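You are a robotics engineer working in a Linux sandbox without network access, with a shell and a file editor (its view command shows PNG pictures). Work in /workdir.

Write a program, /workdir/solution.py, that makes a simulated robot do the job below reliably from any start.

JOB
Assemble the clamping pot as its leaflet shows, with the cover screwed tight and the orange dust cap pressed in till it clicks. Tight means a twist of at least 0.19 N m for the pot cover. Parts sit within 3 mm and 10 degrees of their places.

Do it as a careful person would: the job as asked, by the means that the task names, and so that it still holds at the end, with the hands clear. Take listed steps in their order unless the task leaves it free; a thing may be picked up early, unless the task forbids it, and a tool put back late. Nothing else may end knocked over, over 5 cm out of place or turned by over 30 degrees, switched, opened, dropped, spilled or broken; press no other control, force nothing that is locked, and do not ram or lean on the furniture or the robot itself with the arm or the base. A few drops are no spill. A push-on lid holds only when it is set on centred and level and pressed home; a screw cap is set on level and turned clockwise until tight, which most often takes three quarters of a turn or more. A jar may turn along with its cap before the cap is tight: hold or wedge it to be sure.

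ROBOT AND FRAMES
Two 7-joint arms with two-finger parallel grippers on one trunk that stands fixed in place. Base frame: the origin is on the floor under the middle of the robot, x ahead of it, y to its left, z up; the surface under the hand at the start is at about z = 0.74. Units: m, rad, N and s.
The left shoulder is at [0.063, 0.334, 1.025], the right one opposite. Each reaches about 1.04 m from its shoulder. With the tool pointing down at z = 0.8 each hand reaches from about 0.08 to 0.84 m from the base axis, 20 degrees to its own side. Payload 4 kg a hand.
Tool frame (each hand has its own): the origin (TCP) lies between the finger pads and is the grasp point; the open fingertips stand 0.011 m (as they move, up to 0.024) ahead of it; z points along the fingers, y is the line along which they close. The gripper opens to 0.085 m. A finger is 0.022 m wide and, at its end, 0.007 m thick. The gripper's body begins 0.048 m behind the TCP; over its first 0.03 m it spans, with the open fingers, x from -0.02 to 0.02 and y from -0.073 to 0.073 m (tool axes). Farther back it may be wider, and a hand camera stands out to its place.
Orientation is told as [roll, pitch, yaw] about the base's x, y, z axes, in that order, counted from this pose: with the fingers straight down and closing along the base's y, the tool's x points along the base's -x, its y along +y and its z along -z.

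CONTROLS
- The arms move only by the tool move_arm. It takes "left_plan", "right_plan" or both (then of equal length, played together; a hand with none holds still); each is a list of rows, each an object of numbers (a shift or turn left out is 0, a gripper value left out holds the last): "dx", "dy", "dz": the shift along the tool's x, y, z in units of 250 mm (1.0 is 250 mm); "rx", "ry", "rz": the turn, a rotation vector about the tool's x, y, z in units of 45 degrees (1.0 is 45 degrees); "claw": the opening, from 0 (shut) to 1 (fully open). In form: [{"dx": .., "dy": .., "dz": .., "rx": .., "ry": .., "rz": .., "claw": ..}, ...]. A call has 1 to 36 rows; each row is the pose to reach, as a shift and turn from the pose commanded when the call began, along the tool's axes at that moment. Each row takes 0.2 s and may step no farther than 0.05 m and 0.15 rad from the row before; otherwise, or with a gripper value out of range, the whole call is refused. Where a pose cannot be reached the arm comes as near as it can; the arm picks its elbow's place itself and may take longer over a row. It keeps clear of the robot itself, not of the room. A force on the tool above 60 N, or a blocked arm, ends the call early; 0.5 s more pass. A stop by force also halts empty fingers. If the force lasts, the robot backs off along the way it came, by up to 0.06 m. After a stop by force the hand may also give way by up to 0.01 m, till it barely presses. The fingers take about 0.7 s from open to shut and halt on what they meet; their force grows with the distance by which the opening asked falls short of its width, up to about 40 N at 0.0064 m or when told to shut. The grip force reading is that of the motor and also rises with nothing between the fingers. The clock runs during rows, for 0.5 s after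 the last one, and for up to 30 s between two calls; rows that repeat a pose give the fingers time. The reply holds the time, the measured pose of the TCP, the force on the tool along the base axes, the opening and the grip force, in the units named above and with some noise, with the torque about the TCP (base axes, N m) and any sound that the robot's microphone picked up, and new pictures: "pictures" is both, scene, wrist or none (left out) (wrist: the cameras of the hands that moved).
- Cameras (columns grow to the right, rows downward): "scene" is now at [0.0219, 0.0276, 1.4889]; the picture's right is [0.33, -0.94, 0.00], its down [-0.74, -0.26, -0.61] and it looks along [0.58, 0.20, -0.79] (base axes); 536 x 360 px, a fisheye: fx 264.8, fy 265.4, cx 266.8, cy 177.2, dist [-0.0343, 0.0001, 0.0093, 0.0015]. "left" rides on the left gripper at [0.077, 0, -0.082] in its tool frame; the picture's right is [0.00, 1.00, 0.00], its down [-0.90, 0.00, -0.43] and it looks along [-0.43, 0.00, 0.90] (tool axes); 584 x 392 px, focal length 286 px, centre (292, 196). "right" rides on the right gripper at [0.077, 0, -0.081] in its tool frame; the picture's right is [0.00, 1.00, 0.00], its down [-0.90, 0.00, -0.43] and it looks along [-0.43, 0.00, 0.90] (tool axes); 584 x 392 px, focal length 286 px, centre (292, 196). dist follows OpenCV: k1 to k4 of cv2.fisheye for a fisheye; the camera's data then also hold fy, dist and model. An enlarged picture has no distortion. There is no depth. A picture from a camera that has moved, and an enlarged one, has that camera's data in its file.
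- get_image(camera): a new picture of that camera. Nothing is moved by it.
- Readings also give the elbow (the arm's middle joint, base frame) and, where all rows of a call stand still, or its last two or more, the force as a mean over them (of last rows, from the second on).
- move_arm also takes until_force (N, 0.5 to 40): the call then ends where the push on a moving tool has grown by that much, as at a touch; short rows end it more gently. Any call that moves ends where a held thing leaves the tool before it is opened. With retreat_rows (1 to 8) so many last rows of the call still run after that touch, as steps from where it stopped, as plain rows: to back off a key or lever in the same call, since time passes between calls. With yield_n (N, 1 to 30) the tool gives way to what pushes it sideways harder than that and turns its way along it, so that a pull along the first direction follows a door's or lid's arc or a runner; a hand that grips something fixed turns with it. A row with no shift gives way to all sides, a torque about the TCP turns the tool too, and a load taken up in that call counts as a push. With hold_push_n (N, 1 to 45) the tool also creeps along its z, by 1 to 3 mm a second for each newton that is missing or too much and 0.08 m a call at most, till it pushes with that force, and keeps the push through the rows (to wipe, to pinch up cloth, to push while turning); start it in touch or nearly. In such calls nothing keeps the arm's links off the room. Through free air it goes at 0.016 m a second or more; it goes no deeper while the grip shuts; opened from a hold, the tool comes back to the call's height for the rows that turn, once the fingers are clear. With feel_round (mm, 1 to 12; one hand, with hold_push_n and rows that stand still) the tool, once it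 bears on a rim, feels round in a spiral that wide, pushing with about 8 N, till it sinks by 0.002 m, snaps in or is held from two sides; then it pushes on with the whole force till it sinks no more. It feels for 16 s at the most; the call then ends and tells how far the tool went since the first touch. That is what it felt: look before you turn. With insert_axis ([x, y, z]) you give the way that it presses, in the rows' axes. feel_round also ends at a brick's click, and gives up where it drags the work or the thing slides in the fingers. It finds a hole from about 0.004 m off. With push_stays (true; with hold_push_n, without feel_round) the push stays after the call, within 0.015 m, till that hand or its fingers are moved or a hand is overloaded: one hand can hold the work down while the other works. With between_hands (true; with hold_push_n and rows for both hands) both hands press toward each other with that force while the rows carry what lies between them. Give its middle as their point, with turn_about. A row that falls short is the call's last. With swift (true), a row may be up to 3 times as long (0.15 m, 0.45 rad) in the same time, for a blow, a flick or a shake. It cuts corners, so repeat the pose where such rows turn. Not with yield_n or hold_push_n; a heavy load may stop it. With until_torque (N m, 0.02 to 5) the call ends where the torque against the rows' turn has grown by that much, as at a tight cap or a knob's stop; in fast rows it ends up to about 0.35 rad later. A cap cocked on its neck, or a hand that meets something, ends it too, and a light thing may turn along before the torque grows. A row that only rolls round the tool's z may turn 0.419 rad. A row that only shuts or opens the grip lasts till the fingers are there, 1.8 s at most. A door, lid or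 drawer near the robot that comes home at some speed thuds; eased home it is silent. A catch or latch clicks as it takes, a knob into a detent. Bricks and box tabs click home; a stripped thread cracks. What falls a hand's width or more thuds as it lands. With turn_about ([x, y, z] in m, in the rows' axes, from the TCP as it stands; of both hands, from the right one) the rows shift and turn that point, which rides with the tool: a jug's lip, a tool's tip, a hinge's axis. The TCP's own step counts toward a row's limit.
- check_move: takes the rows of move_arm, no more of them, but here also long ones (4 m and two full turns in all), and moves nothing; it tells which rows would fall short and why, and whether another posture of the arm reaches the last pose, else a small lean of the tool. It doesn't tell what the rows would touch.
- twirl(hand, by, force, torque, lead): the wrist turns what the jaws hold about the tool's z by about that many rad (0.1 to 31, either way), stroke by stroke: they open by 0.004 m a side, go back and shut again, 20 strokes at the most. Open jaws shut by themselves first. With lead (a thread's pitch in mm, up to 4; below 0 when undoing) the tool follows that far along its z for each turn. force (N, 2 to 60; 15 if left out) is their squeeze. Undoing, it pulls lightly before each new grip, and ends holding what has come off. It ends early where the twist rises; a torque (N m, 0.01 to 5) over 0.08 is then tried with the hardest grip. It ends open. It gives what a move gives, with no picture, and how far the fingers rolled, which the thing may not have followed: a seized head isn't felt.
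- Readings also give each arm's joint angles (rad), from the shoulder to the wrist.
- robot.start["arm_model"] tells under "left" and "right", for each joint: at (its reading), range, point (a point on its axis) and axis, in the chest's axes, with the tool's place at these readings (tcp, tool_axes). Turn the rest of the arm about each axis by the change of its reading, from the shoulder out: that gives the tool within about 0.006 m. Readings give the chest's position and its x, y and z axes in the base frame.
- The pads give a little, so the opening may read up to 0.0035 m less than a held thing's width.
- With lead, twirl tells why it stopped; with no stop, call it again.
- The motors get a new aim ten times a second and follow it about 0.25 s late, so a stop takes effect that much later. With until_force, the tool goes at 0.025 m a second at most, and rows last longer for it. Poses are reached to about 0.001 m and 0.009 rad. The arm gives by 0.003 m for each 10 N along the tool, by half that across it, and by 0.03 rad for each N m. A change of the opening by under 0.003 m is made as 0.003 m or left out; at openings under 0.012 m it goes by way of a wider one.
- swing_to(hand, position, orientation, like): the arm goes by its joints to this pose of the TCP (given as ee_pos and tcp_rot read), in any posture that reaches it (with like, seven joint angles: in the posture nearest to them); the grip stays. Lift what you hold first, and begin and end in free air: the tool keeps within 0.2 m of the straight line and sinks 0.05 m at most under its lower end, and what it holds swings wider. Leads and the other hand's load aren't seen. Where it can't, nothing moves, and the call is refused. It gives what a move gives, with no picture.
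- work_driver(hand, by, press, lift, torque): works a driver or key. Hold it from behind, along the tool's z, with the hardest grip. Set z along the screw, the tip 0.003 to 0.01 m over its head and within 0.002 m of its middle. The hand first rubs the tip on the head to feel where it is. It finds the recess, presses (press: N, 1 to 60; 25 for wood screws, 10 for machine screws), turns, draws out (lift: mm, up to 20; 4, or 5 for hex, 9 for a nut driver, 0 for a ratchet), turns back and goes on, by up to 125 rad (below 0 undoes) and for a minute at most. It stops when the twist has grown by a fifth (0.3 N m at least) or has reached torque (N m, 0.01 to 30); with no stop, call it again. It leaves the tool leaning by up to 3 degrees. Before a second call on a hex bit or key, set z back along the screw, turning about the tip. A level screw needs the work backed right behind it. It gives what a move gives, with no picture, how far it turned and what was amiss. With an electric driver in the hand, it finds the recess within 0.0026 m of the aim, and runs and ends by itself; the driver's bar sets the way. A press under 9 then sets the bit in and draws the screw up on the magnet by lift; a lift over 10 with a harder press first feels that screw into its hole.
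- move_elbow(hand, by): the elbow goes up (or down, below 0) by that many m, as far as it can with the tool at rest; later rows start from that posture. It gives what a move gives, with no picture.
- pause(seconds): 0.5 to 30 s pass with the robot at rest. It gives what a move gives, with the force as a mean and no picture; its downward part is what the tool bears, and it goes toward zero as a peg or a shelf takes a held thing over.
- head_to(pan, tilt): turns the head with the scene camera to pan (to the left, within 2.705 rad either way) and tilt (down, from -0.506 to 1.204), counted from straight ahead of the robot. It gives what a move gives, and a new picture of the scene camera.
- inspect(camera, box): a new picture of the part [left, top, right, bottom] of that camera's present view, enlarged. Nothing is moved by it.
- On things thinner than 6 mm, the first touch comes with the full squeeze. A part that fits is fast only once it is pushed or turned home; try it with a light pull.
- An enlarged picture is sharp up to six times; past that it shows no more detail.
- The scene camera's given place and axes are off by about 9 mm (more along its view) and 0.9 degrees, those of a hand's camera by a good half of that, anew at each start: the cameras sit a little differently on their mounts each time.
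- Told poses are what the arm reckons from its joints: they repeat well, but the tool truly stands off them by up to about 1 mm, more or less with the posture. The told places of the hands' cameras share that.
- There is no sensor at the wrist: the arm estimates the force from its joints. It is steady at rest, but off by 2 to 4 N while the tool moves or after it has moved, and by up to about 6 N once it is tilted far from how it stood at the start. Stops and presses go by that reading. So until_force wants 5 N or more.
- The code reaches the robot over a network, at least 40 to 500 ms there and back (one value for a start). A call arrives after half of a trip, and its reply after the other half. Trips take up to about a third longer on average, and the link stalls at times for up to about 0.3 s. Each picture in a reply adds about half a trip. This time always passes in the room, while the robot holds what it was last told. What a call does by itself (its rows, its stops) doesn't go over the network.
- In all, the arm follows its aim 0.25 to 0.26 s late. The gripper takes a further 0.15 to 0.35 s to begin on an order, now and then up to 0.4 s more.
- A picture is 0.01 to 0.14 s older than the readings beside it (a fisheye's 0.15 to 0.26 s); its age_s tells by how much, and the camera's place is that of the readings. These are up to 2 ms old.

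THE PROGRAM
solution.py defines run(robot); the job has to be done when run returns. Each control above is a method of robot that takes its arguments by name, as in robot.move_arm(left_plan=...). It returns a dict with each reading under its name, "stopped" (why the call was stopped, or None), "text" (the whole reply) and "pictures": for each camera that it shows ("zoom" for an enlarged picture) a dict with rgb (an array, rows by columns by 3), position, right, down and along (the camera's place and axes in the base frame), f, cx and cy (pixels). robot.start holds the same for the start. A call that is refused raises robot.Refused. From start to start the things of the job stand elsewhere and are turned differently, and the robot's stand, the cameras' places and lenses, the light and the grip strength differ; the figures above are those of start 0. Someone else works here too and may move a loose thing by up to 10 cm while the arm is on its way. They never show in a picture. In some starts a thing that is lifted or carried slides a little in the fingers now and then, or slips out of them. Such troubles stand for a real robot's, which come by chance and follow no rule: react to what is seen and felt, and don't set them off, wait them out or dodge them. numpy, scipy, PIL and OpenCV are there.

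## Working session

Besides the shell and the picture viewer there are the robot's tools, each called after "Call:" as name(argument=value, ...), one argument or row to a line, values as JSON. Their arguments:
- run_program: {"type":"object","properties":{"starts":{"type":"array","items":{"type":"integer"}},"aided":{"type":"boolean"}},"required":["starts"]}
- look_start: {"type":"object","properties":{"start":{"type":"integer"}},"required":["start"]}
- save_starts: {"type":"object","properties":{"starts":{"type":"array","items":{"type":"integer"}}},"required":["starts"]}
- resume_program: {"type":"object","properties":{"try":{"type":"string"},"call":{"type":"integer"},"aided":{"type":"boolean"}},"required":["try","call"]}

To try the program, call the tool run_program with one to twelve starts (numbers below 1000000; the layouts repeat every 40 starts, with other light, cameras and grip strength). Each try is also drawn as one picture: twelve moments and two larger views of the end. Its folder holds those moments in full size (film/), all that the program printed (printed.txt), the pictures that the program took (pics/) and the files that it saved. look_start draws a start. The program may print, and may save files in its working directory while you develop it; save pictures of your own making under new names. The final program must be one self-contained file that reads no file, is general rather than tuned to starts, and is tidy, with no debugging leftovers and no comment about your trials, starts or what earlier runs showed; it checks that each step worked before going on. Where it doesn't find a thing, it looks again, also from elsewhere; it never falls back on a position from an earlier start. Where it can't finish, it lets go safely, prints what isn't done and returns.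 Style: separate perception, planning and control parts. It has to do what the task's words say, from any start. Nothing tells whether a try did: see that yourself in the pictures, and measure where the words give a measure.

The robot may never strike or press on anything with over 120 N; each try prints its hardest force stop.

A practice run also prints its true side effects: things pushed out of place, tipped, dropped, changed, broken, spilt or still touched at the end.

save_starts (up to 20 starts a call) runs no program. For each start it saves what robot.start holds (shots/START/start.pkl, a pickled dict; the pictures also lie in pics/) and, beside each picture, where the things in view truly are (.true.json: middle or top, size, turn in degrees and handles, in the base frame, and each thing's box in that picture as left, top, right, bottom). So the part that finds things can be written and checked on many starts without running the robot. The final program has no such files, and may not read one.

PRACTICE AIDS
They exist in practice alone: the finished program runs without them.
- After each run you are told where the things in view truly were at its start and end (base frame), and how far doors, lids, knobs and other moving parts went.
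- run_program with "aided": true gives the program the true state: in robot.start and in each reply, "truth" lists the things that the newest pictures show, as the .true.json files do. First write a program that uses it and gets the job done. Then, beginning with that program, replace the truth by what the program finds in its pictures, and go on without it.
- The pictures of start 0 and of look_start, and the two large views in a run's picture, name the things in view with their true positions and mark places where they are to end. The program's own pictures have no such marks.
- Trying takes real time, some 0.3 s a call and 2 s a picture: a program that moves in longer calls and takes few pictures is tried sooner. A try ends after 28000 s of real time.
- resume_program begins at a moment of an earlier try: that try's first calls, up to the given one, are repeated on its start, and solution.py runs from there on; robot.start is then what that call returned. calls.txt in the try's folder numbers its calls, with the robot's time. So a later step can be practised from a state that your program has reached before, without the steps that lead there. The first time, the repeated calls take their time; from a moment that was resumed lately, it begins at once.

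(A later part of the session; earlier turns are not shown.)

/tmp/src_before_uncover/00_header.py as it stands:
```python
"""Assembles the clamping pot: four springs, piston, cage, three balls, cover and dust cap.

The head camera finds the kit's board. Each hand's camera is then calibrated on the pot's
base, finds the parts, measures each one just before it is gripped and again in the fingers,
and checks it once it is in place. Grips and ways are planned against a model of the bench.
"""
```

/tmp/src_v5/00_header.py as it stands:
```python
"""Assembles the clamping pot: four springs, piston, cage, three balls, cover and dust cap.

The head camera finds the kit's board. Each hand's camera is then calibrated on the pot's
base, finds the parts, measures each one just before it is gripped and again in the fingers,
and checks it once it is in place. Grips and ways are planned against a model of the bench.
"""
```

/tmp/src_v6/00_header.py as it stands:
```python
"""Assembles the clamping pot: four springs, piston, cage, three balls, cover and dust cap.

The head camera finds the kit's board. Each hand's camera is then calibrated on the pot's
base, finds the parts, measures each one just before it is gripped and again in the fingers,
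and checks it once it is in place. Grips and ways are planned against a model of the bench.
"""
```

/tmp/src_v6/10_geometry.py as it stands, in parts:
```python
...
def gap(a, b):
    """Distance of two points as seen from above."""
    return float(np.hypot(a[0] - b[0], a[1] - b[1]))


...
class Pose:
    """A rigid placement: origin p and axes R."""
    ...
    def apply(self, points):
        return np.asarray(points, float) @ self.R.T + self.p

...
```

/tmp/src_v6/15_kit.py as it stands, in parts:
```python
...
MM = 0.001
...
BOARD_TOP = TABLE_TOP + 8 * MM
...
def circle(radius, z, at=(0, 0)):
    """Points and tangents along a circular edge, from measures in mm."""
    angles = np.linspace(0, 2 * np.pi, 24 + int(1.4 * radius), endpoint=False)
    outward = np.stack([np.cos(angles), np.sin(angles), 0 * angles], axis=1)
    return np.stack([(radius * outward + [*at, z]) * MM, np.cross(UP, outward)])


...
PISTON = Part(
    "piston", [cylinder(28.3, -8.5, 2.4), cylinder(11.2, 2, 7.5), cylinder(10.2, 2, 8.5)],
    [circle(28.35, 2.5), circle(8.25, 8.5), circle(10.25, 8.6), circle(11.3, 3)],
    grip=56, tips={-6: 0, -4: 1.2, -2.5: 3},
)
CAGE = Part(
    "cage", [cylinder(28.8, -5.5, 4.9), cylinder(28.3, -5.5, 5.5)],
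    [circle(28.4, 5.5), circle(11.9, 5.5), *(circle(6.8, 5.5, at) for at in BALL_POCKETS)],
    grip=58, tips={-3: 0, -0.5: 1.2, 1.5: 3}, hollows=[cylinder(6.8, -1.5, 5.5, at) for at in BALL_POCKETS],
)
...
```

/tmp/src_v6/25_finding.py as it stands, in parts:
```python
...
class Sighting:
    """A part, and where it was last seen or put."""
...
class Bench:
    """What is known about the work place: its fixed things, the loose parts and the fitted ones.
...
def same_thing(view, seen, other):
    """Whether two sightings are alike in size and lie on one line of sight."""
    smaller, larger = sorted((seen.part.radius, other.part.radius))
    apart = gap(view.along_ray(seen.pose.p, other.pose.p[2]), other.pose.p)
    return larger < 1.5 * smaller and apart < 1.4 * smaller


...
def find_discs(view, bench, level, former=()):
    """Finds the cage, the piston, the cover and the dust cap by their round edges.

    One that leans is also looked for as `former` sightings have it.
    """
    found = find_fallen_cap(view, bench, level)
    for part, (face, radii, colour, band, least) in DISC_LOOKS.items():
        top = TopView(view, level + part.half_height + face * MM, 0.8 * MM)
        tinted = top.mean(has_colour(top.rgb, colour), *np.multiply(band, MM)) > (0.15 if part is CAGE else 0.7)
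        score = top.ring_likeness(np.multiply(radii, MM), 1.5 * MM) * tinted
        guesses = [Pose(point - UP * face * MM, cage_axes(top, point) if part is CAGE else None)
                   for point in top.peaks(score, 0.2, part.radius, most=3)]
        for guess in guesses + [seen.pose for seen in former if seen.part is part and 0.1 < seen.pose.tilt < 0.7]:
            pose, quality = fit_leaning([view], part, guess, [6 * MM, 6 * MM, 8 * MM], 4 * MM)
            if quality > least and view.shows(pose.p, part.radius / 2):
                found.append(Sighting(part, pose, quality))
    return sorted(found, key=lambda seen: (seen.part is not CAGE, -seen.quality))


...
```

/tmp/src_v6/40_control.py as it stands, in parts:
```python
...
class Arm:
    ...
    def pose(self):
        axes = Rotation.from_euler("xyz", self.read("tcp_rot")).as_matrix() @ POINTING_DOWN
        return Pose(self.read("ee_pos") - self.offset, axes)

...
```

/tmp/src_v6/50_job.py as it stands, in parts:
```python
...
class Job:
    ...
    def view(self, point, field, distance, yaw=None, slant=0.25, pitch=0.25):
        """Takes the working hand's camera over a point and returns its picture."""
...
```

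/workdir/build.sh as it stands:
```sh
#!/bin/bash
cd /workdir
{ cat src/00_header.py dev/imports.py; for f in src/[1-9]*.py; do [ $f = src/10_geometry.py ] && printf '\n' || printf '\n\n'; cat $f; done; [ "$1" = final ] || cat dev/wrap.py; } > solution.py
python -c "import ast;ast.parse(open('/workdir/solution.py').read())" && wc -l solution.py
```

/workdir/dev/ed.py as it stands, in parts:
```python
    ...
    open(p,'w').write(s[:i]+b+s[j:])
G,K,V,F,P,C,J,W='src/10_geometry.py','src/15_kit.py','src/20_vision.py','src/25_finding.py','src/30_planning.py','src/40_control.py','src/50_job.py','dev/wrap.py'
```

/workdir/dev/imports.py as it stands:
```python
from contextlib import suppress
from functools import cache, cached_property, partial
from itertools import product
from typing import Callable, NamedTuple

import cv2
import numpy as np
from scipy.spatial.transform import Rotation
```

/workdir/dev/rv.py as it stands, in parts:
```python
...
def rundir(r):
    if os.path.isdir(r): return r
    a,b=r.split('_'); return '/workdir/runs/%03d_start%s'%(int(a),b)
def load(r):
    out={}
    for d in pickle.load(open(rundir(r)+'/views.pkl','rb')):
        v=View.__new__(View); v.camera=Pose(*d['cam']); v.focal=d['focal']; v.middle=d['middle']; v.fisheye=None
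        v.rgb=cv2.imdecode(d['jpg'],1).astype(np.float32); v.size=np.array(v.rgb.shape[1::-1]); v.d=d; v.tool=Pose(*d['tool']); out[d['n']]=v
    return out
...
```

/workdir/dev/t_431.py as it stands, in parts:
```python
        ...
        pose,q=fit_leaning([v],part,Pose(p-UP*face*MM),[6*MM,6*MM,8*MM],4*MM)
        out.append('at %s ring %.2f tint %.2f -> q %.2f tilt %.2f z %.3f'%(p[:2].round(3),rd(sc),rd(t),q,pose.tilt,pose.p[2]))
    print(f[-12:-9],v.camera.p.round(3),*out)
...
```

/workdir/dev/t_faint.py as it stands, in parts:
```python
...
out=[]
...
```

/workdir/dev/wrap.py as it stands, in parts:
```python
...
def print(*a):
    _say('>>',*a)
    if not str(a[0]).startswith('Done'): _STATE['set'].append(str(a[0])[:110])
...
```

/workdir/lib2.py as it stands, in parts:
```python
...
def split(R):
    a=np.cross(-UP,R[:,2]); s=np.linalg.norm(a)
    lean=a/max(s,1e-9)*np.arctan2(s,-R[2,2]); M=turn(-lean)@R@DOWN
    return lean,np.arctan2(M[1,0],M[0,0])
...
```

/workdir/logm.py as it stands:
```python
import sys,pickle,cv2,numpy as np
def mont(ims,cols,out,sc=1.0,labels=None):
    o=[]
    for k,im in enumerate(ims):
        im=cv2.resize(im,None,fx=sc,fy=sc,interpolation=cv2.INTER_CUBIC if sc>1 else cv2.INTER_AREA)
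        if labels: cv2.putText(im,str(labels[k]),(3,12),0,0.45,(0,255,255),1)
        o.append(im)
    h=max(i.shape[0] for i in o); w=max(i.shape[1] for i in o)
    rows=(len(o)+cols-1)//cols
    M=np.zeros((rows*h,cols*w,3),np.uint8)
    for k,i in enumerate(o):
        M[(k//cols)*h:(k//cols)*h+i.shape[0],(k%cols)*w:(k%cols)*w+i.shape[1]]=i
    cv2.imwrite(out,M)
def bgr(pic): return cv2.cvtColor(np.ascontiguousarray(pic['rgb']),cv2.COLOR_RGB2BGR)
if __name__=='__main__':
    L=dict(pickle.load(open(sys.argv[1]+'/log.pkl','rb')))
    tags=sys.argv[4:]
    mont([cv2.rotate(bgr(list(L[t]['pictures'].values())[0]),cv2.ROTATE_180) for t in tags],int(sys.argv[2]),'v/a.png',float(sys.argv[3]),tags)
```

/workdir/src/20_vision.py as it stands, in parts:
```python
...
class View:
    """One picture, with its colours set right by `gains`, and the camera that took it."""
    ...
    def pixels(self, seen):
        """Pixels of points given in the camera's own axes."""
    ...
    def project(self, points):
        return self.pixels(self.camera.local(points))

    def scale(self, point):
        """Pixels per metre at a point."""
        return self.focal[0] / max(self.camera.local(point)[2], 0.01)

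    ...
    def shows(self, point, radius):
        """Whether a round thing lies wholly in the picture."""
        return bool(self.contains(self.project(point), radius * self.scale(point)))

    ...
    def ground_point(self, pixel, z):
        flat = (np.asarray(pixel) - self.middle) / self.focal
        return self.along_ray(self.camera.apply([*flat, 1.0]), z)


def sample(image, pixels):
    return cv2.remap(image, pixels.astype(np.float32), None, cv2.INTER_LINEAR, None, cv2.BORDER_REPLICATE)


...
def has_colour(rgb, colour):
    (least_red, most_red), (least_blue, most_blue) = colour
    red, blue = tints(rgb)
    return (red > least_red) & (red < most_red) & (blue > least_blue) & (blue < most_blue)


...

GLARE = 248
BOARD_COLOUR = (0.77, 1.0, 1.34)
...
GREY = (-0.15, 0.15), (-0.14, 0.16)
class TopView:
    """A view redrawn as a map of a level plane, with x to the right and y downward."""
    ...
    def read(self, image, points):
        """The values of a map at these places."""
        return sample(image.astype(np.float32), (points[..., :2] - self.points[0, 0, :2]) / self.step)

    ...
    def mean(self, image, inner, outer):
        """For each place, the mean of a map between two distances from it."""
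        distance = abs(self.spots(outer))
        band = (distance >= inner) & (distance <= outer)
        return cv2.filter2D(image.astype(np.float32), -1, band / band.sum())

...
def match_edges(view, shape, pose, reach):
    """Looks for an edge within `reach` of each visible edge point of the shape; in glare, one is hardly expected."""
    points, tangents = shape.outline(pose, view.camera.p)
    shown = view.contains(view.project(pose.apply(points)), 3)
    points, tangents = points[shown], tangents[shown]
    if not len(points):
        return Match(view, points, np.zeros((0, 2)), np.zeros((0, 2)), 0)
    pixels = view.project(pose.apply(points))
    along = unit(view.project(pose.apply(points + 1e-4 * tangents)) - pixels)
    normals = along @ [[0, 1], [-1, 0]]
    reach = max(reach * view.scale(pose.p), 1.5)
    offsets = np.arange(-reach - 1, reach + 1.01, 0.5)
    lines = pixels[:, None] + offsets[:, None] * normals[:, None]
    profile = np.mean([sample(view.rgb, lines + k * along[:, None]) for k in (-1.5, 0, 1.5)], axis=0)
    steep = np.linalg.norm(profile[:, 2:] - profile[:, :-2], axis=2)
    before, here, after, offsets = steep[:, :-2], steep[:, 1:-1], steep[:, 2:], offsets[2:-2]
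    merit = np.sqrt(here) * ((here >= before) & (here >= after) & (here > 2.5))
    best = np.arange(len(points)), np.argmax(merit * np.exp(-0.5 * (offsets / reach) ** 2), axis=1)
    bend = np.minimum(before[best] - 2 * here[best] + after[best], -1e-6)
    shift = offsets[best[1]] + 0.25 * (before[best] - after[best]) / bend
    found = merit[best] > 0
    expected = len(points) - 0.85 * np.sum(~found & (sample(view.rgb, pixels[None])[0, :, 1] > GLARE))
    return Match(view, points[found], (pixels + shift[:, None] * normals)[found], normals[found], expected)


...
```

View /workdir/v/a.png

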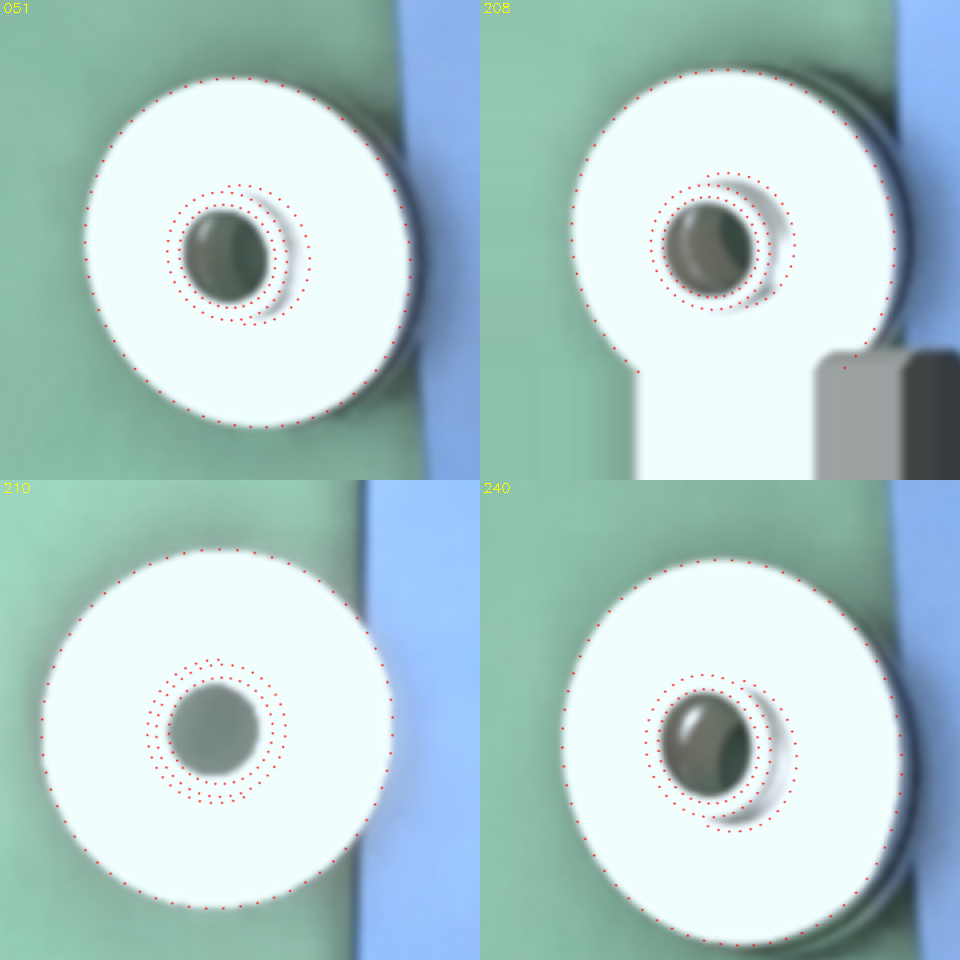

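```bash
cd /workdir && python - <<'E'
p='src/20_vision.py'; s=open(p).read()
s=s.replace('''    expected = len(points) - 0.85 * np.sum(~found & (sample(view.rgb, pixels[None])[0, :, 1] > GLARE))
''','''    washed_out = (sample(view.rgb, pixels[None])[0, :, 1] > GLARE) & (~found | (abs(shift) > 0.8))
    expected = len(points) - 0.85 * washed_out.sum()
''')
s=s.replace('GLARE = 248','GLARE = 240')
open(p,'w').write(s)
E
python dev/t_431.py
cat > dev/t_glare.py <<'E'
"""old against new detections on all dev views with some glare"""
exec(open('/workdir/dev/rv.py').read().split("if __name__")[0])
runs=sorted(glob.glob('/workdir/runs/*/views.pkl'))
print(len(runs))
r=rundir('84_354'); V=load(r); print(list(V.values())[10].d.keys())
E
python dev/t_glare.py
```

```text
['007', '010', '034', '036'] [[0.984 1.    1.043]
 [0.985 1.    1.043]
 [0.952 1.    1.064]
 [0.95  1.    1.065]]
051 [0.767 0.152 1.098] at [0.754 0.284] ring 0.96 tint 1.00 -> q 0.78 tilt 0.13 z 0.752
206 [0.768 0.152 1.098] at [0.754 0.284] ring 0.96 tint 1.00 -> q 0.82 tilt 0.13 z 0.753
208 [0.827 0.134 1.095] at [0.757 0.282] ring 0.75 tint 1.00 -> q 0.83 tilt 0.14 z 0.752
210 [0.748 0.323 1.098] at [0.754 0.291] ring 0.95 tint 1.00 -> q 0.85 tilt 0.00 z 0.755
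232 [0.798 0.322 1.098] at [0.756 0.29 ] ring 0.97 tint 1.00 -> q 0.83 tilt 0.00 z 0.754
234 [0.678 0.324 1.098] at [0.751 0.291] ring 0.96 tint 1.00 -> q 0.83 tilt 0.00 z 0.753
238 [0.798 0.142 1.097] at [0.755 0.283] ring 0.96 tint 1.00 -> q 0.86 tilt 0.13 z 0.752
240 [0.678 0.143 1.098] at [0.75  0.283] ring 0.96 tint 1.00 -> q 0.82 tilt 0.13 z 0.750
252
dict_keys(['n', 'jpg', 'cam', 'focal', 'middle', 'side', 'tool', 'width', 'truth', 'items'])
```

```bash
cd /workdir && cat > dev/t_glare.py <<'E'
"""old against new detections on all dev views with some glare"""
exec(open('/workdir/dev/rv.py').read().split("if __name__")[0])
import time
cv2.setNumThreads(1)
runs=sorted(glob.glob('/workdir/runs/*/views.pkl'))[::-1][int(sys.argv[1])::2]
t0=time.time(); n=0; diffs=[]
for path in runs:
    r=os.path.dirname(path)
    try: V=load(r)
    except Exception as e: continue
    cand=[]
    for k,v in V.items():
        if v.camera.p[2]<0.93 or v.camera.R[2,2]>-0.85: continue
        g=(v.rgb[...,1]>240)&has_colour(v.rgb,GREY)
        area=g.sum()/(v.scale(v.ground_point(v.size/2,BOARD_TOP))*MM)**2
        if area>300: cand.append((area,k))
    cand=[k for a,k in sorted(cand,key=lambda c:c[1])]
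    pick=cand[::max(1,len(cand)//5)][:6]
    for k in pick:
        v=V[k]; out=[]
        for G in (999,240):
            GLARE=G; res=[]
            bench=Bench(Pose([5,5,BOARD_TOP]),[])
            for s in find_discs(v,bench,BOARD_TOP):
                if not any(same_thing(v,s,o) for o in res): res.append(s)
            out.append(res)
        n+=1
        a,b=out
        same=len(a)==len(b) and all(any(x.part is y.part and gap(x.pose.p,y.pose.p)<1.5*MM and abs(x.pose.tilt-y.pose.tilt)<.08 for y in b) for x in a)
        if not same:
            f=lambda L:[(s.part.name,s.pose.p.round(3).tolist(),round(float(s.quality),2),round(float(s.pose.tilt),2)) for s in L]
            print(os.path.basename(r),k,'OLD',f(a),'NEW',f(b),flush=True)
    if time.time()-t0>520: print('stopped at',r); break
print('views',n)
E
(python dev/t_glare.py 0 > /tmp/g0.txt 2>&1 & python dev/t_glare.py 1 > /tmp/g1.txt 2>&1; wait); wc -l /tmp/g0.txt /tmp/g1.txt; cat /tmp/g0.txt /tmp/g1.txt | cut -c1-330 | head -50
```

```text
  22 /tmp/g0.txt
  19 /tmp/g1.txt
  41 total
084_start363 262 OLD [] NEW [('cage', [0.603, -0.125, 0.757], 0.64, 0.04)]
083_start353 115 OLD [] NEW [('cage', [0.654, -0.028, 0.765], 0.65, 0.35)]
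083_start353 225 OLD [] NEW [('cage', [0.654, -0.026, 0.756], 0.68, 0.0)]
082_start339 17 OLD [] NEW [('cage', [0.55, -0.029, 0.756], 0.67, 0.04)]
070_start612 198 OLD [] NEW [('cage', [0.556, 0.025, 0.754], 0.75, 0.0)]
070_start532 136 OLD [] NEW [('cage', [0.55, 0.026, 0.763], 0.61, 0.32)]
070_start264 145 OLD [] NEW [('cage', [0.553, -0.031, 0.759], 0.72, 0.31)]
065_start489 61 OLD [] NEW [('cage', [0.556, -0.178, 0.758], 0.64, 0.37)]
064_start251 201 OLD [] NEW [('cage', [0.555, 0.025, 0.756], 0.67, 0.23)]
063_start409 243 OLD [] NEW [('cage', [0.555, -0.173, 0.759], 0.63, 0.02)]
063_start409 364 OLD [('cover', [0.562, -0.285, 0.783], 0.9, 0.0)] NEW [('cage', [0.556, -0.178, 0.749], 0.7, 0.02), ('cover', [0.562, -0.285, 0.783], 0.9, 0.0)]
056_start247 245 OLD [] NEW [('cage', [0.705, -0.177, 0.756], 0.62, 0.0)]
055_start234 91 OLD [] NEW [('cage', [0.648, -0.073, 0.755], 0.69, 0.25)]
055_start226 115 OLD [] NEW [('cage', [0.701, 0.019, 0.764], 0.72, 0.34)]
055_start226 186 OLD [] NEW [('cage', [0.704, 0.023, 0.755], 0.71, 0.03)]
054_start223 23 OLD [] NEW [('piston', [0.592, -0.134, 0.756], 0.75, 0.02)]
054_start217 319 OLD [] NEW [('cage', [0.554, -0.025, 0.751], 0.61, 0.02)]
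046_start5 19 OLD [('cage', [0.492, 0.093, 0.755], 1.0, 0.0), ('dust cap', [0.547, -0.187, 0.763], 0.7, 0.2)] NEW [('cage', [0.492, 0.093, 0.755], 1.0, 0.0), ('piston', [0.599, -0.031, 0.756], 0.79, 0.35), ('dust cap', [0.547, -0.187, 0.763], 0.7, 0.2)]
038_start5 19 OLD [('cage', [0.492, 0.093, 0.755], 1.0, 0.0), ('dust cap', [0.547, -0.187, 0.763], 0.65, 0.21)] NEW [('cage', [0.492, 0.093, 0.755], 1.0, 0.0), ('piston', [0.599, -0.031, 0.756], 0.79, 0.35), ('dust cap', [0.547, -0.187, 0.763], 0.65, 0.21)]
034_start62 86 OLD [] NEW [('cage', [0.55, -0.075, 0.754], 0.64, 0.04)]
stopped at /workdir/runs/028_start26
views 567
084_start358 252 OLD [] NEW [('cage', [0.552, -0.076, 0.763], 0.7, 0.25)]
084_start356 21 OLD [('cover', [0.611, -0.258, 0.783], 0.99, 0.0), ('dust cap', [0.5, -0.238, 0.759], 0.67, 0.01)] NEW [('cover', [0.611, -0.258, 0.783], 0.99, 0.0), ('piston', [0.551, -0.131, 0.758], 0.76, 0.34), ('dust cap', [0.5, -0.238, 0.759], 0.67, 0.01)]
081_start339 5 OLD [('cage', [0.408, 0.083, 0.748], 0.9, 0.01)] NEW [('cage', [0.408, 0.083, 0.748], 0.9, 0.01), ('piston', [0.556, -0.027, 0.757], 0.76, 0.02)]
080_start340 116 OLD [] NEW [('cage', [0.606, -0.179, 0.756], 0.64, 0.2)]
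080_start326 139 OLD [] NEW [('cage', [0.65, 0.025, 0.761], 0.62, 0.28)]
080_start326 248 OLD [] NEW [('cage', [0.651, 0.027, 0.754], 0.61, 0.0)]
064_start409 144 OLD [] NEW [('cage', [0.553, -0.176, 0.762], 0.62, 0.22)]
064_start250 193 OLD [] NEW [('cage', [0.654, -0.076, 0.759], 0.61, 0.26)]
063_start372 294 OLD [] NEW [('cage', [0.554, 0.025, 0.755], 0.61, 0.04)]
056_start241 257 OLD [] NEW [('cage', [0.652, -0.175, 0.765], 0.61, 0.31)]
056_start239 192 OLD [] NEW [('cage', [0.657, -0.124, 0.756], 0.66, 0.0)]
055_start225 25 OLD [] NEW [('piston', [0.653, -0.031, 0.746], 0.77, 0.48)]
055_start225 309 OLD [] NEW [('cage', [0.652, -0.026, 0.762], 0.7, 0.24)]
054_start220 232 OLD [] NEW [('cage', [0.605, -0.174, 0.757], 0.65, 0.0)]
034_start74 239 OLD [('dust cap', [0.529, -0.229, 0.76], 0.69, 0.01)] NEW [('cage', [0.654, -0.08, 0.751], 0.75, 0.03), ('dust cap', [0.529, -0.229, 0.76], 0.69, 0.01)]
030_start37 284 OLD [] NEW [('cage', [0.602, -0.135, 0.758], 0.6, 0.0)]
030_start35 130 OLD [] NEW [('cage', [0.654, -0.078, 0.76], 0.64, 0.26)]
stopped at /workdir/runs/028_start25
views 553
```

```bash
cd /workdir && cp /tmp/src_v6/20_vision.py src/20_vision.py && python - <<'E'
p='src/25_finding.py'; s=open(p).read()
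old='''            if quality > least and view.shows(pose.p, part.radius / 2):
                found.append(Sighting(part, pose, quality))
    return sorted(found, key=lambda seen: (seen.part is not CAGE, -seen.quality))
'''
new='''            rim_alone = part is PISTON and quality > 0.33 and is_washed_out(view, pose)
            if (quality > least or rim_alone) and view.shows(pose.p, part.radius / 2):
                found.append(Sighting(part, pose, quality))
    return sorted(found, key=lambda seen: (seen.part is not CAGE, -seen.quality))


def is_washed_out(view, piston):
    """Whether a piston at this pose shows as plain white round its bore, which hides the edges of its hub."""
    rings = circle(5, 8.5), circle(9.3, 8.5), circle(21, 2.5)
    bore, hub, face = (np.mean(sample(view.rgb, view.project(piston.apply(ring[:1]))).min(-1) > 205) for ring in rings)
    return bore < 0.5 and min(hub, face) > 0.75
'''
assert old in s
open(p,'w').write(s.replace(old,new))
p='dev/t_431.py'; s=open(p).read()
s=s.replace("z %.3f'%(","z %.3f washed %s'%(").replace("pose.tilt,pose.p[2]))","pose.tilt,pose.p[2],is_washed_out(v,pose)))")
open(p,'w').write(s)
p='dev/t_glare.py'; s=open(p).read()
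s=s.replace("for G in (999,240):\n            GLARE=G; res=[]","for G in ((lambda *a:False),real):\n            is_washed_out=G; res=[]").replace("import time","import time\nreal=is_washed_out")
open(p,'w').write(s)
E
diff -r /tmp/src_v6 src; python dev/t_431.py; (python dev/t_glare.py 0 > /tmp/g0.txt 2>&1 & python dev/t_glare.py 1 > /tmp/g1.txt 2>&1; wait); cat /tmp/g0.txt /tmp/g1.txt | cut -c1-330 | head -50
```

```text
diff -r /tmp/src_v6/25_finding.py src/25_finding.py
238c238,239
<             if quality > least and view.shows(pose.p, part.radius / 2):
---
>             rim_alone = part is PISTON and quality > 0.33 and is_washed_out(view, pose)
>             if (quality > least or rim_alone) and view.shows(pose.p, part.radius / 2):
240a242,248
> 
> 
> def is_washed_out(view, piston):
>     """Whether a piston at this pose shows as plain white round its bore, which hides the edges of its hub."""
>     rings = circle(5, 8.5), circle(9.3, 8.5), circle(21, 2.5)
>     bore, hub, face = (np.mean(sample(view.rgb, view.project(piston.apply(ring[:1]))).min(-1) > 205) for ring in rings)
>     return bore < 0.5 and min(hub, face) > 0.75
['007', '010', '034', '036'] [[0.984 1.    1.043]
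 [0.985 1.    1.043]
 [0.952 1.    1.064]
 [0.95  1.    1.065]]
051 [0.767 0.152 1.098] at [0.754 0.284] ring 0.96 tint 1.00 -> q 0.50 tilt 0.13 z 0.752 washed True
206 [0.768 0.152 1.098] at [0.754 0.284] ring 0.96 tint 1.00 -> q 0.50 tilt 0.13 z 0.753 washed True
208 [0.827 0.134 1.095] at [0.757 0.282] ring 0.75 tint 1.00 -> q 0.62 tilt 0.14 z 0.750 washed True
210 [0.748 0.323 1.098] at [0.754 0.291] ring 0.95 tint 1.00 -> q 0.46 tilt 0.00 z 0.755 washed True
232 [0.798 0.322 1.098] at [0.756 0.29 ] ring 0.97 tint 1.00 -> q 0.47 tilt 0.00 z 0.754 washed True
234 [0.678 0.324 1.098] at [0.751 0.291] ring 0.96 tint 1.00 -> q 0.49 tilt 0.00 z 0.753 washed True
238 [0.798 0.142 1.097] at [0.755 0.283] ring 0.96 tint 1.00 -> q 0.59 tilt 0.13 z 0.752 washed True
240 [0.678 0.143 1.098] at [0.75  0.283] ring 0.96 tint 1.00 -> q 0.55 tilt 0.13 z 0.750 washed True
stopped at /workdir/runs/028_start24
views 572
stopped at /workdir/runs/028_start21
views 565
```

```bash
cd /workdir && ./build.sh final && awk 'length>120' solution.py; md5sum solution.py; wc -l solution.py
```

```text
2158 solution.py
1150b80ee650408e850130bb6edb658e  solution.py
2158 solution.py
```

Call:
run_program(
  starts=[431],
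)

```text
start 431: the program ran to its end; ended at 767 s after 367 calls; force stops 0; side effects: none; picture: runs/093_start431/film.png
truly, at the start (base frame, m): die spring middle [0.587, 0.061, 0.759], turned 28.0 degrees; die spring middle [0.835, 0.189, 0.751], turned 32.0 degrees; die spring middle [0.584, 0.165, 0.759], turned 17.0 degrees; die spring middle [0.719, 0.227, 0.759], turned -83.0 degrees; pot piston middle [0.76, 0.285, 0.753], turned 122.0 degrees; ball cage middle [0.662, 0.029, 0.753], turned 128.0 degrees; steel ball middle [0.635, 0.09, 0.754], turned 174.0 degrees; steel ball middle [0.831, 0.102, 0.746], turned -122.0 degrees; steel ball middle [0.757, 0.145, 0.766], turned -37.0 degrees; pot cover middle [0.756, -0.2, 0.783], turned 114.0 degrees; dust cap middle [0.533, -0.286, 0.759], turned 33.0 degrees; pot kit board middle [0.67, -0.08, 0.75], turned -90.0 degrees; clamping pot base middle [0.7, -0.08, 0.772], turned -90.0 degrees
truly, at the end (base frame, m): die spring middle [0.715, -0.065, 0.772], turned 28.0 degrees; die spring middle [0.685, -0.095, 0.772], turned 63.0 degrees; die spring middle [0.685, -0.065, 0.772], turned -61.0 degrees; die spring middle [0.716, -0.095, 0.772], turned -114.0 degrees; pot piston middle [0.7, -0.08, 0.791], turned 62.0 degrees; ball cage middle [0.701, -0.08, 0.799], turned 150.0 degrees; steel ball middle [0.721, -0.08, 0.804], turned 166.0 degrees; steel ball middle [0.69, -0.063, 0.804], turned -136.0 degrees; steel ball middle [0.745, 0.065, 0.758], turned -42.0 degrees; pot cover middle [0.756, -0.2, 0.783], turned 114.0 degrees; dust cap middle [0.533, -0.286, 0.759], turned 34.0 degrees
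Done: find the base on its board.
Done: put the four springs into the base.
Done: put the piston on the post.
Done: put the cage on the piston.
Setback: there is no way to take the ball
Setback: the ball is no longer where it was
Setback: there is no way to take the ball
Setback: the ball is no longer where it was
Not done: put the three balls into the cage; screw the cover tight; press the dust cap in (no loose ball is to be found).
```

View /workdir/runs/093_start431/film.png

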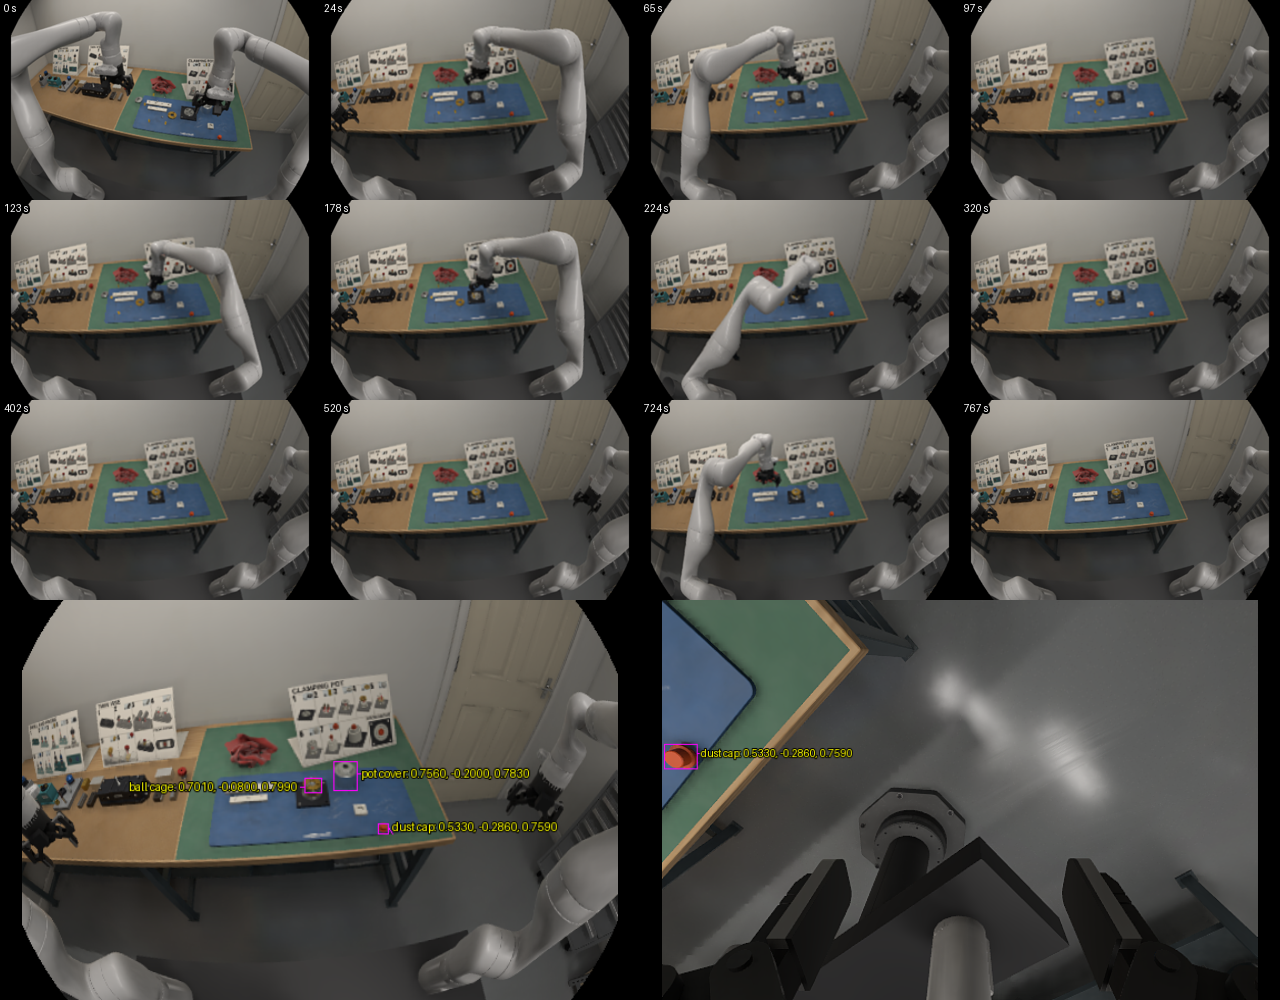

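```bash
cd /workdir && cat > dev/t_431d.py <<'E'
exec(open('/workdir/dev/rv.py').read().split("if __name__")[0])
import json
D='runs/093_start431/pics/'; P=np.array([.75,.11,.762])
ims=[];lab=[]
for f in sorted(glob.glob(D+'*_zoom.png')):
    d=json.load(open(f[:-3]+'json')); d['rgb']=cv2.imread(f)[...,::-1]; v=View(d,1.0)
    if not (v.shows(P+[0,.035,0],.005) or v.shows(P-[0,.045,0],.005)): continue
    top=TopView(v,.762,.5*MM,bounds=((.71,.03),(.79,.18)))
    im=np.uint8(top.rgb[...,::-1]*top.valid[...,None])[::-1]
    ims.append(np.ascontiguousarray(im)); lab.append(f[-12:-9])
print(lab)
mont(ims[:40],10,'/workdir/v/a.png',1.0,lab[:40])
E
python dev/t_431d.py
```

```text
['007', '028', '034', '036', '051', '288', '298', '300', '308', '311', '315', '317', '326', '332', '334', '349', '373', '379', '381', '383', '385', '389', '392', '396', '398']
```

View /workdir/v/a.png

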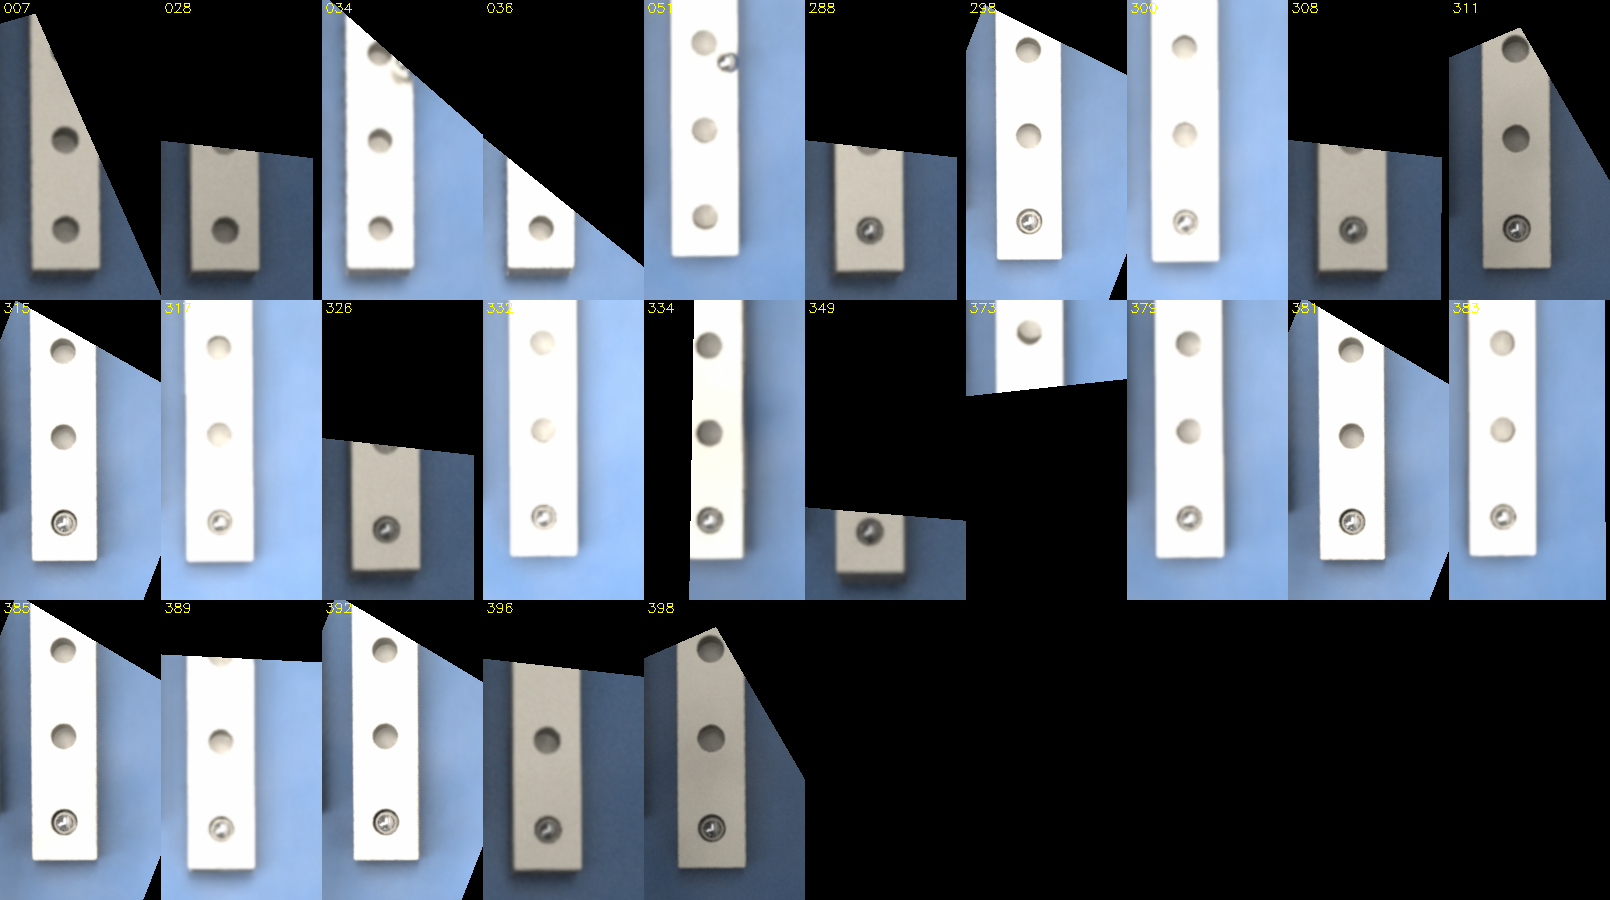

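```bash
cd /workdir && ls runs/093_start431; sed -n '1,4p;100,104p' runs/093_start431/calls.txt | cut -c1-260; python - <<'E'
import glob,json,numpy as np
for f in sorted(glob.glob('/workdir/runs/093_start431/pics/*_zoom.json')):
    n=int(f.split('/')[-1][:3]); d=json.load(open(f))
    if 50<n<302: print(n,np.round(d['position'],3),end=' | ')
E
```

```text
calls.txt
film
film.png
pics
printed.txt
solution.py
1 7.6 s swing_to
2 16.1 s swing_to
3 17.3 s head_to
4 22.1 s move_arm
100 200.2 s move_arm
101 201.3 s move_arm
102 203.3 s move_arm
103 204.8 s move_arm
104 206.2 s move_arm
51 [0.767 0.153 1.097] | 57 [0.586 0.062 0.971] | 59 [0.631 0.1   0.917] | 70 [ 0.76  -0.026  0.933] | 82 [ 0.698 -0.081  0.982] | 85 [0.583 0.166 0.97 ] | 87 [0.629 0.203 0.917] | 99 [ 0.731 -0.103  0.933] | 113 [ 0.698 -0.08   0.982] | 118 [0.831 0.192 0.962] | 120 [0.874 0.184 0.918] | 131 [ 0.724 -0.078  0.94 ] | 134 [ 0.724 -0.078  0.936] | 145 [ 0.698 -0.077  0.983] | 147 [0.717 0.23  0.97 ] | 150 [0.762 0.22  0.926] | 161 [ 0.747 -0.122  0.94 ] | 176 [ 0.698 -0.077  0.983] | 178 [0.755 0.287 0.963] | 181 [0.801 0.301 0.91 ] | 183 [0.795 0.323 0.906] | 194 [ 0.736 -0.1    0.918] | 202 [ 0.697 -0.076  1.   ] | 207 [0.66  0.029 0.958] | 209 [0.727 0.068 0.891] | 220 [ 0.747 -0.019  0.905] | 230 [ 0.698 -0.08   1.004] | 232 [0.633 0.09  0.96 ] | 234 [0.686 0.134 0.908] | 245 [ 0.778 -0.047  0.934] | 253 [ 0.698 -0.081  1.009] | 258 [0.829 0.106 0.953] | 260 [0.859 0.103 0.915] | 271 [ 0.716 -0.077  0.948] | 279 [ 0.698 -0.077  1.01 ] | 284 [ 0.76  -0.281  1.096] | 286 [ 0.588 -0.281  1.098] | 288 [ 0.668 -0.08   1.097] | 291 [ 0.719 -0.081  1.01 ] | 293 [ 0.699 -0.08   1.009] | 298 [0.743 0.069 0.965] | 300 [0.742 0.07  1.098] | 
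```

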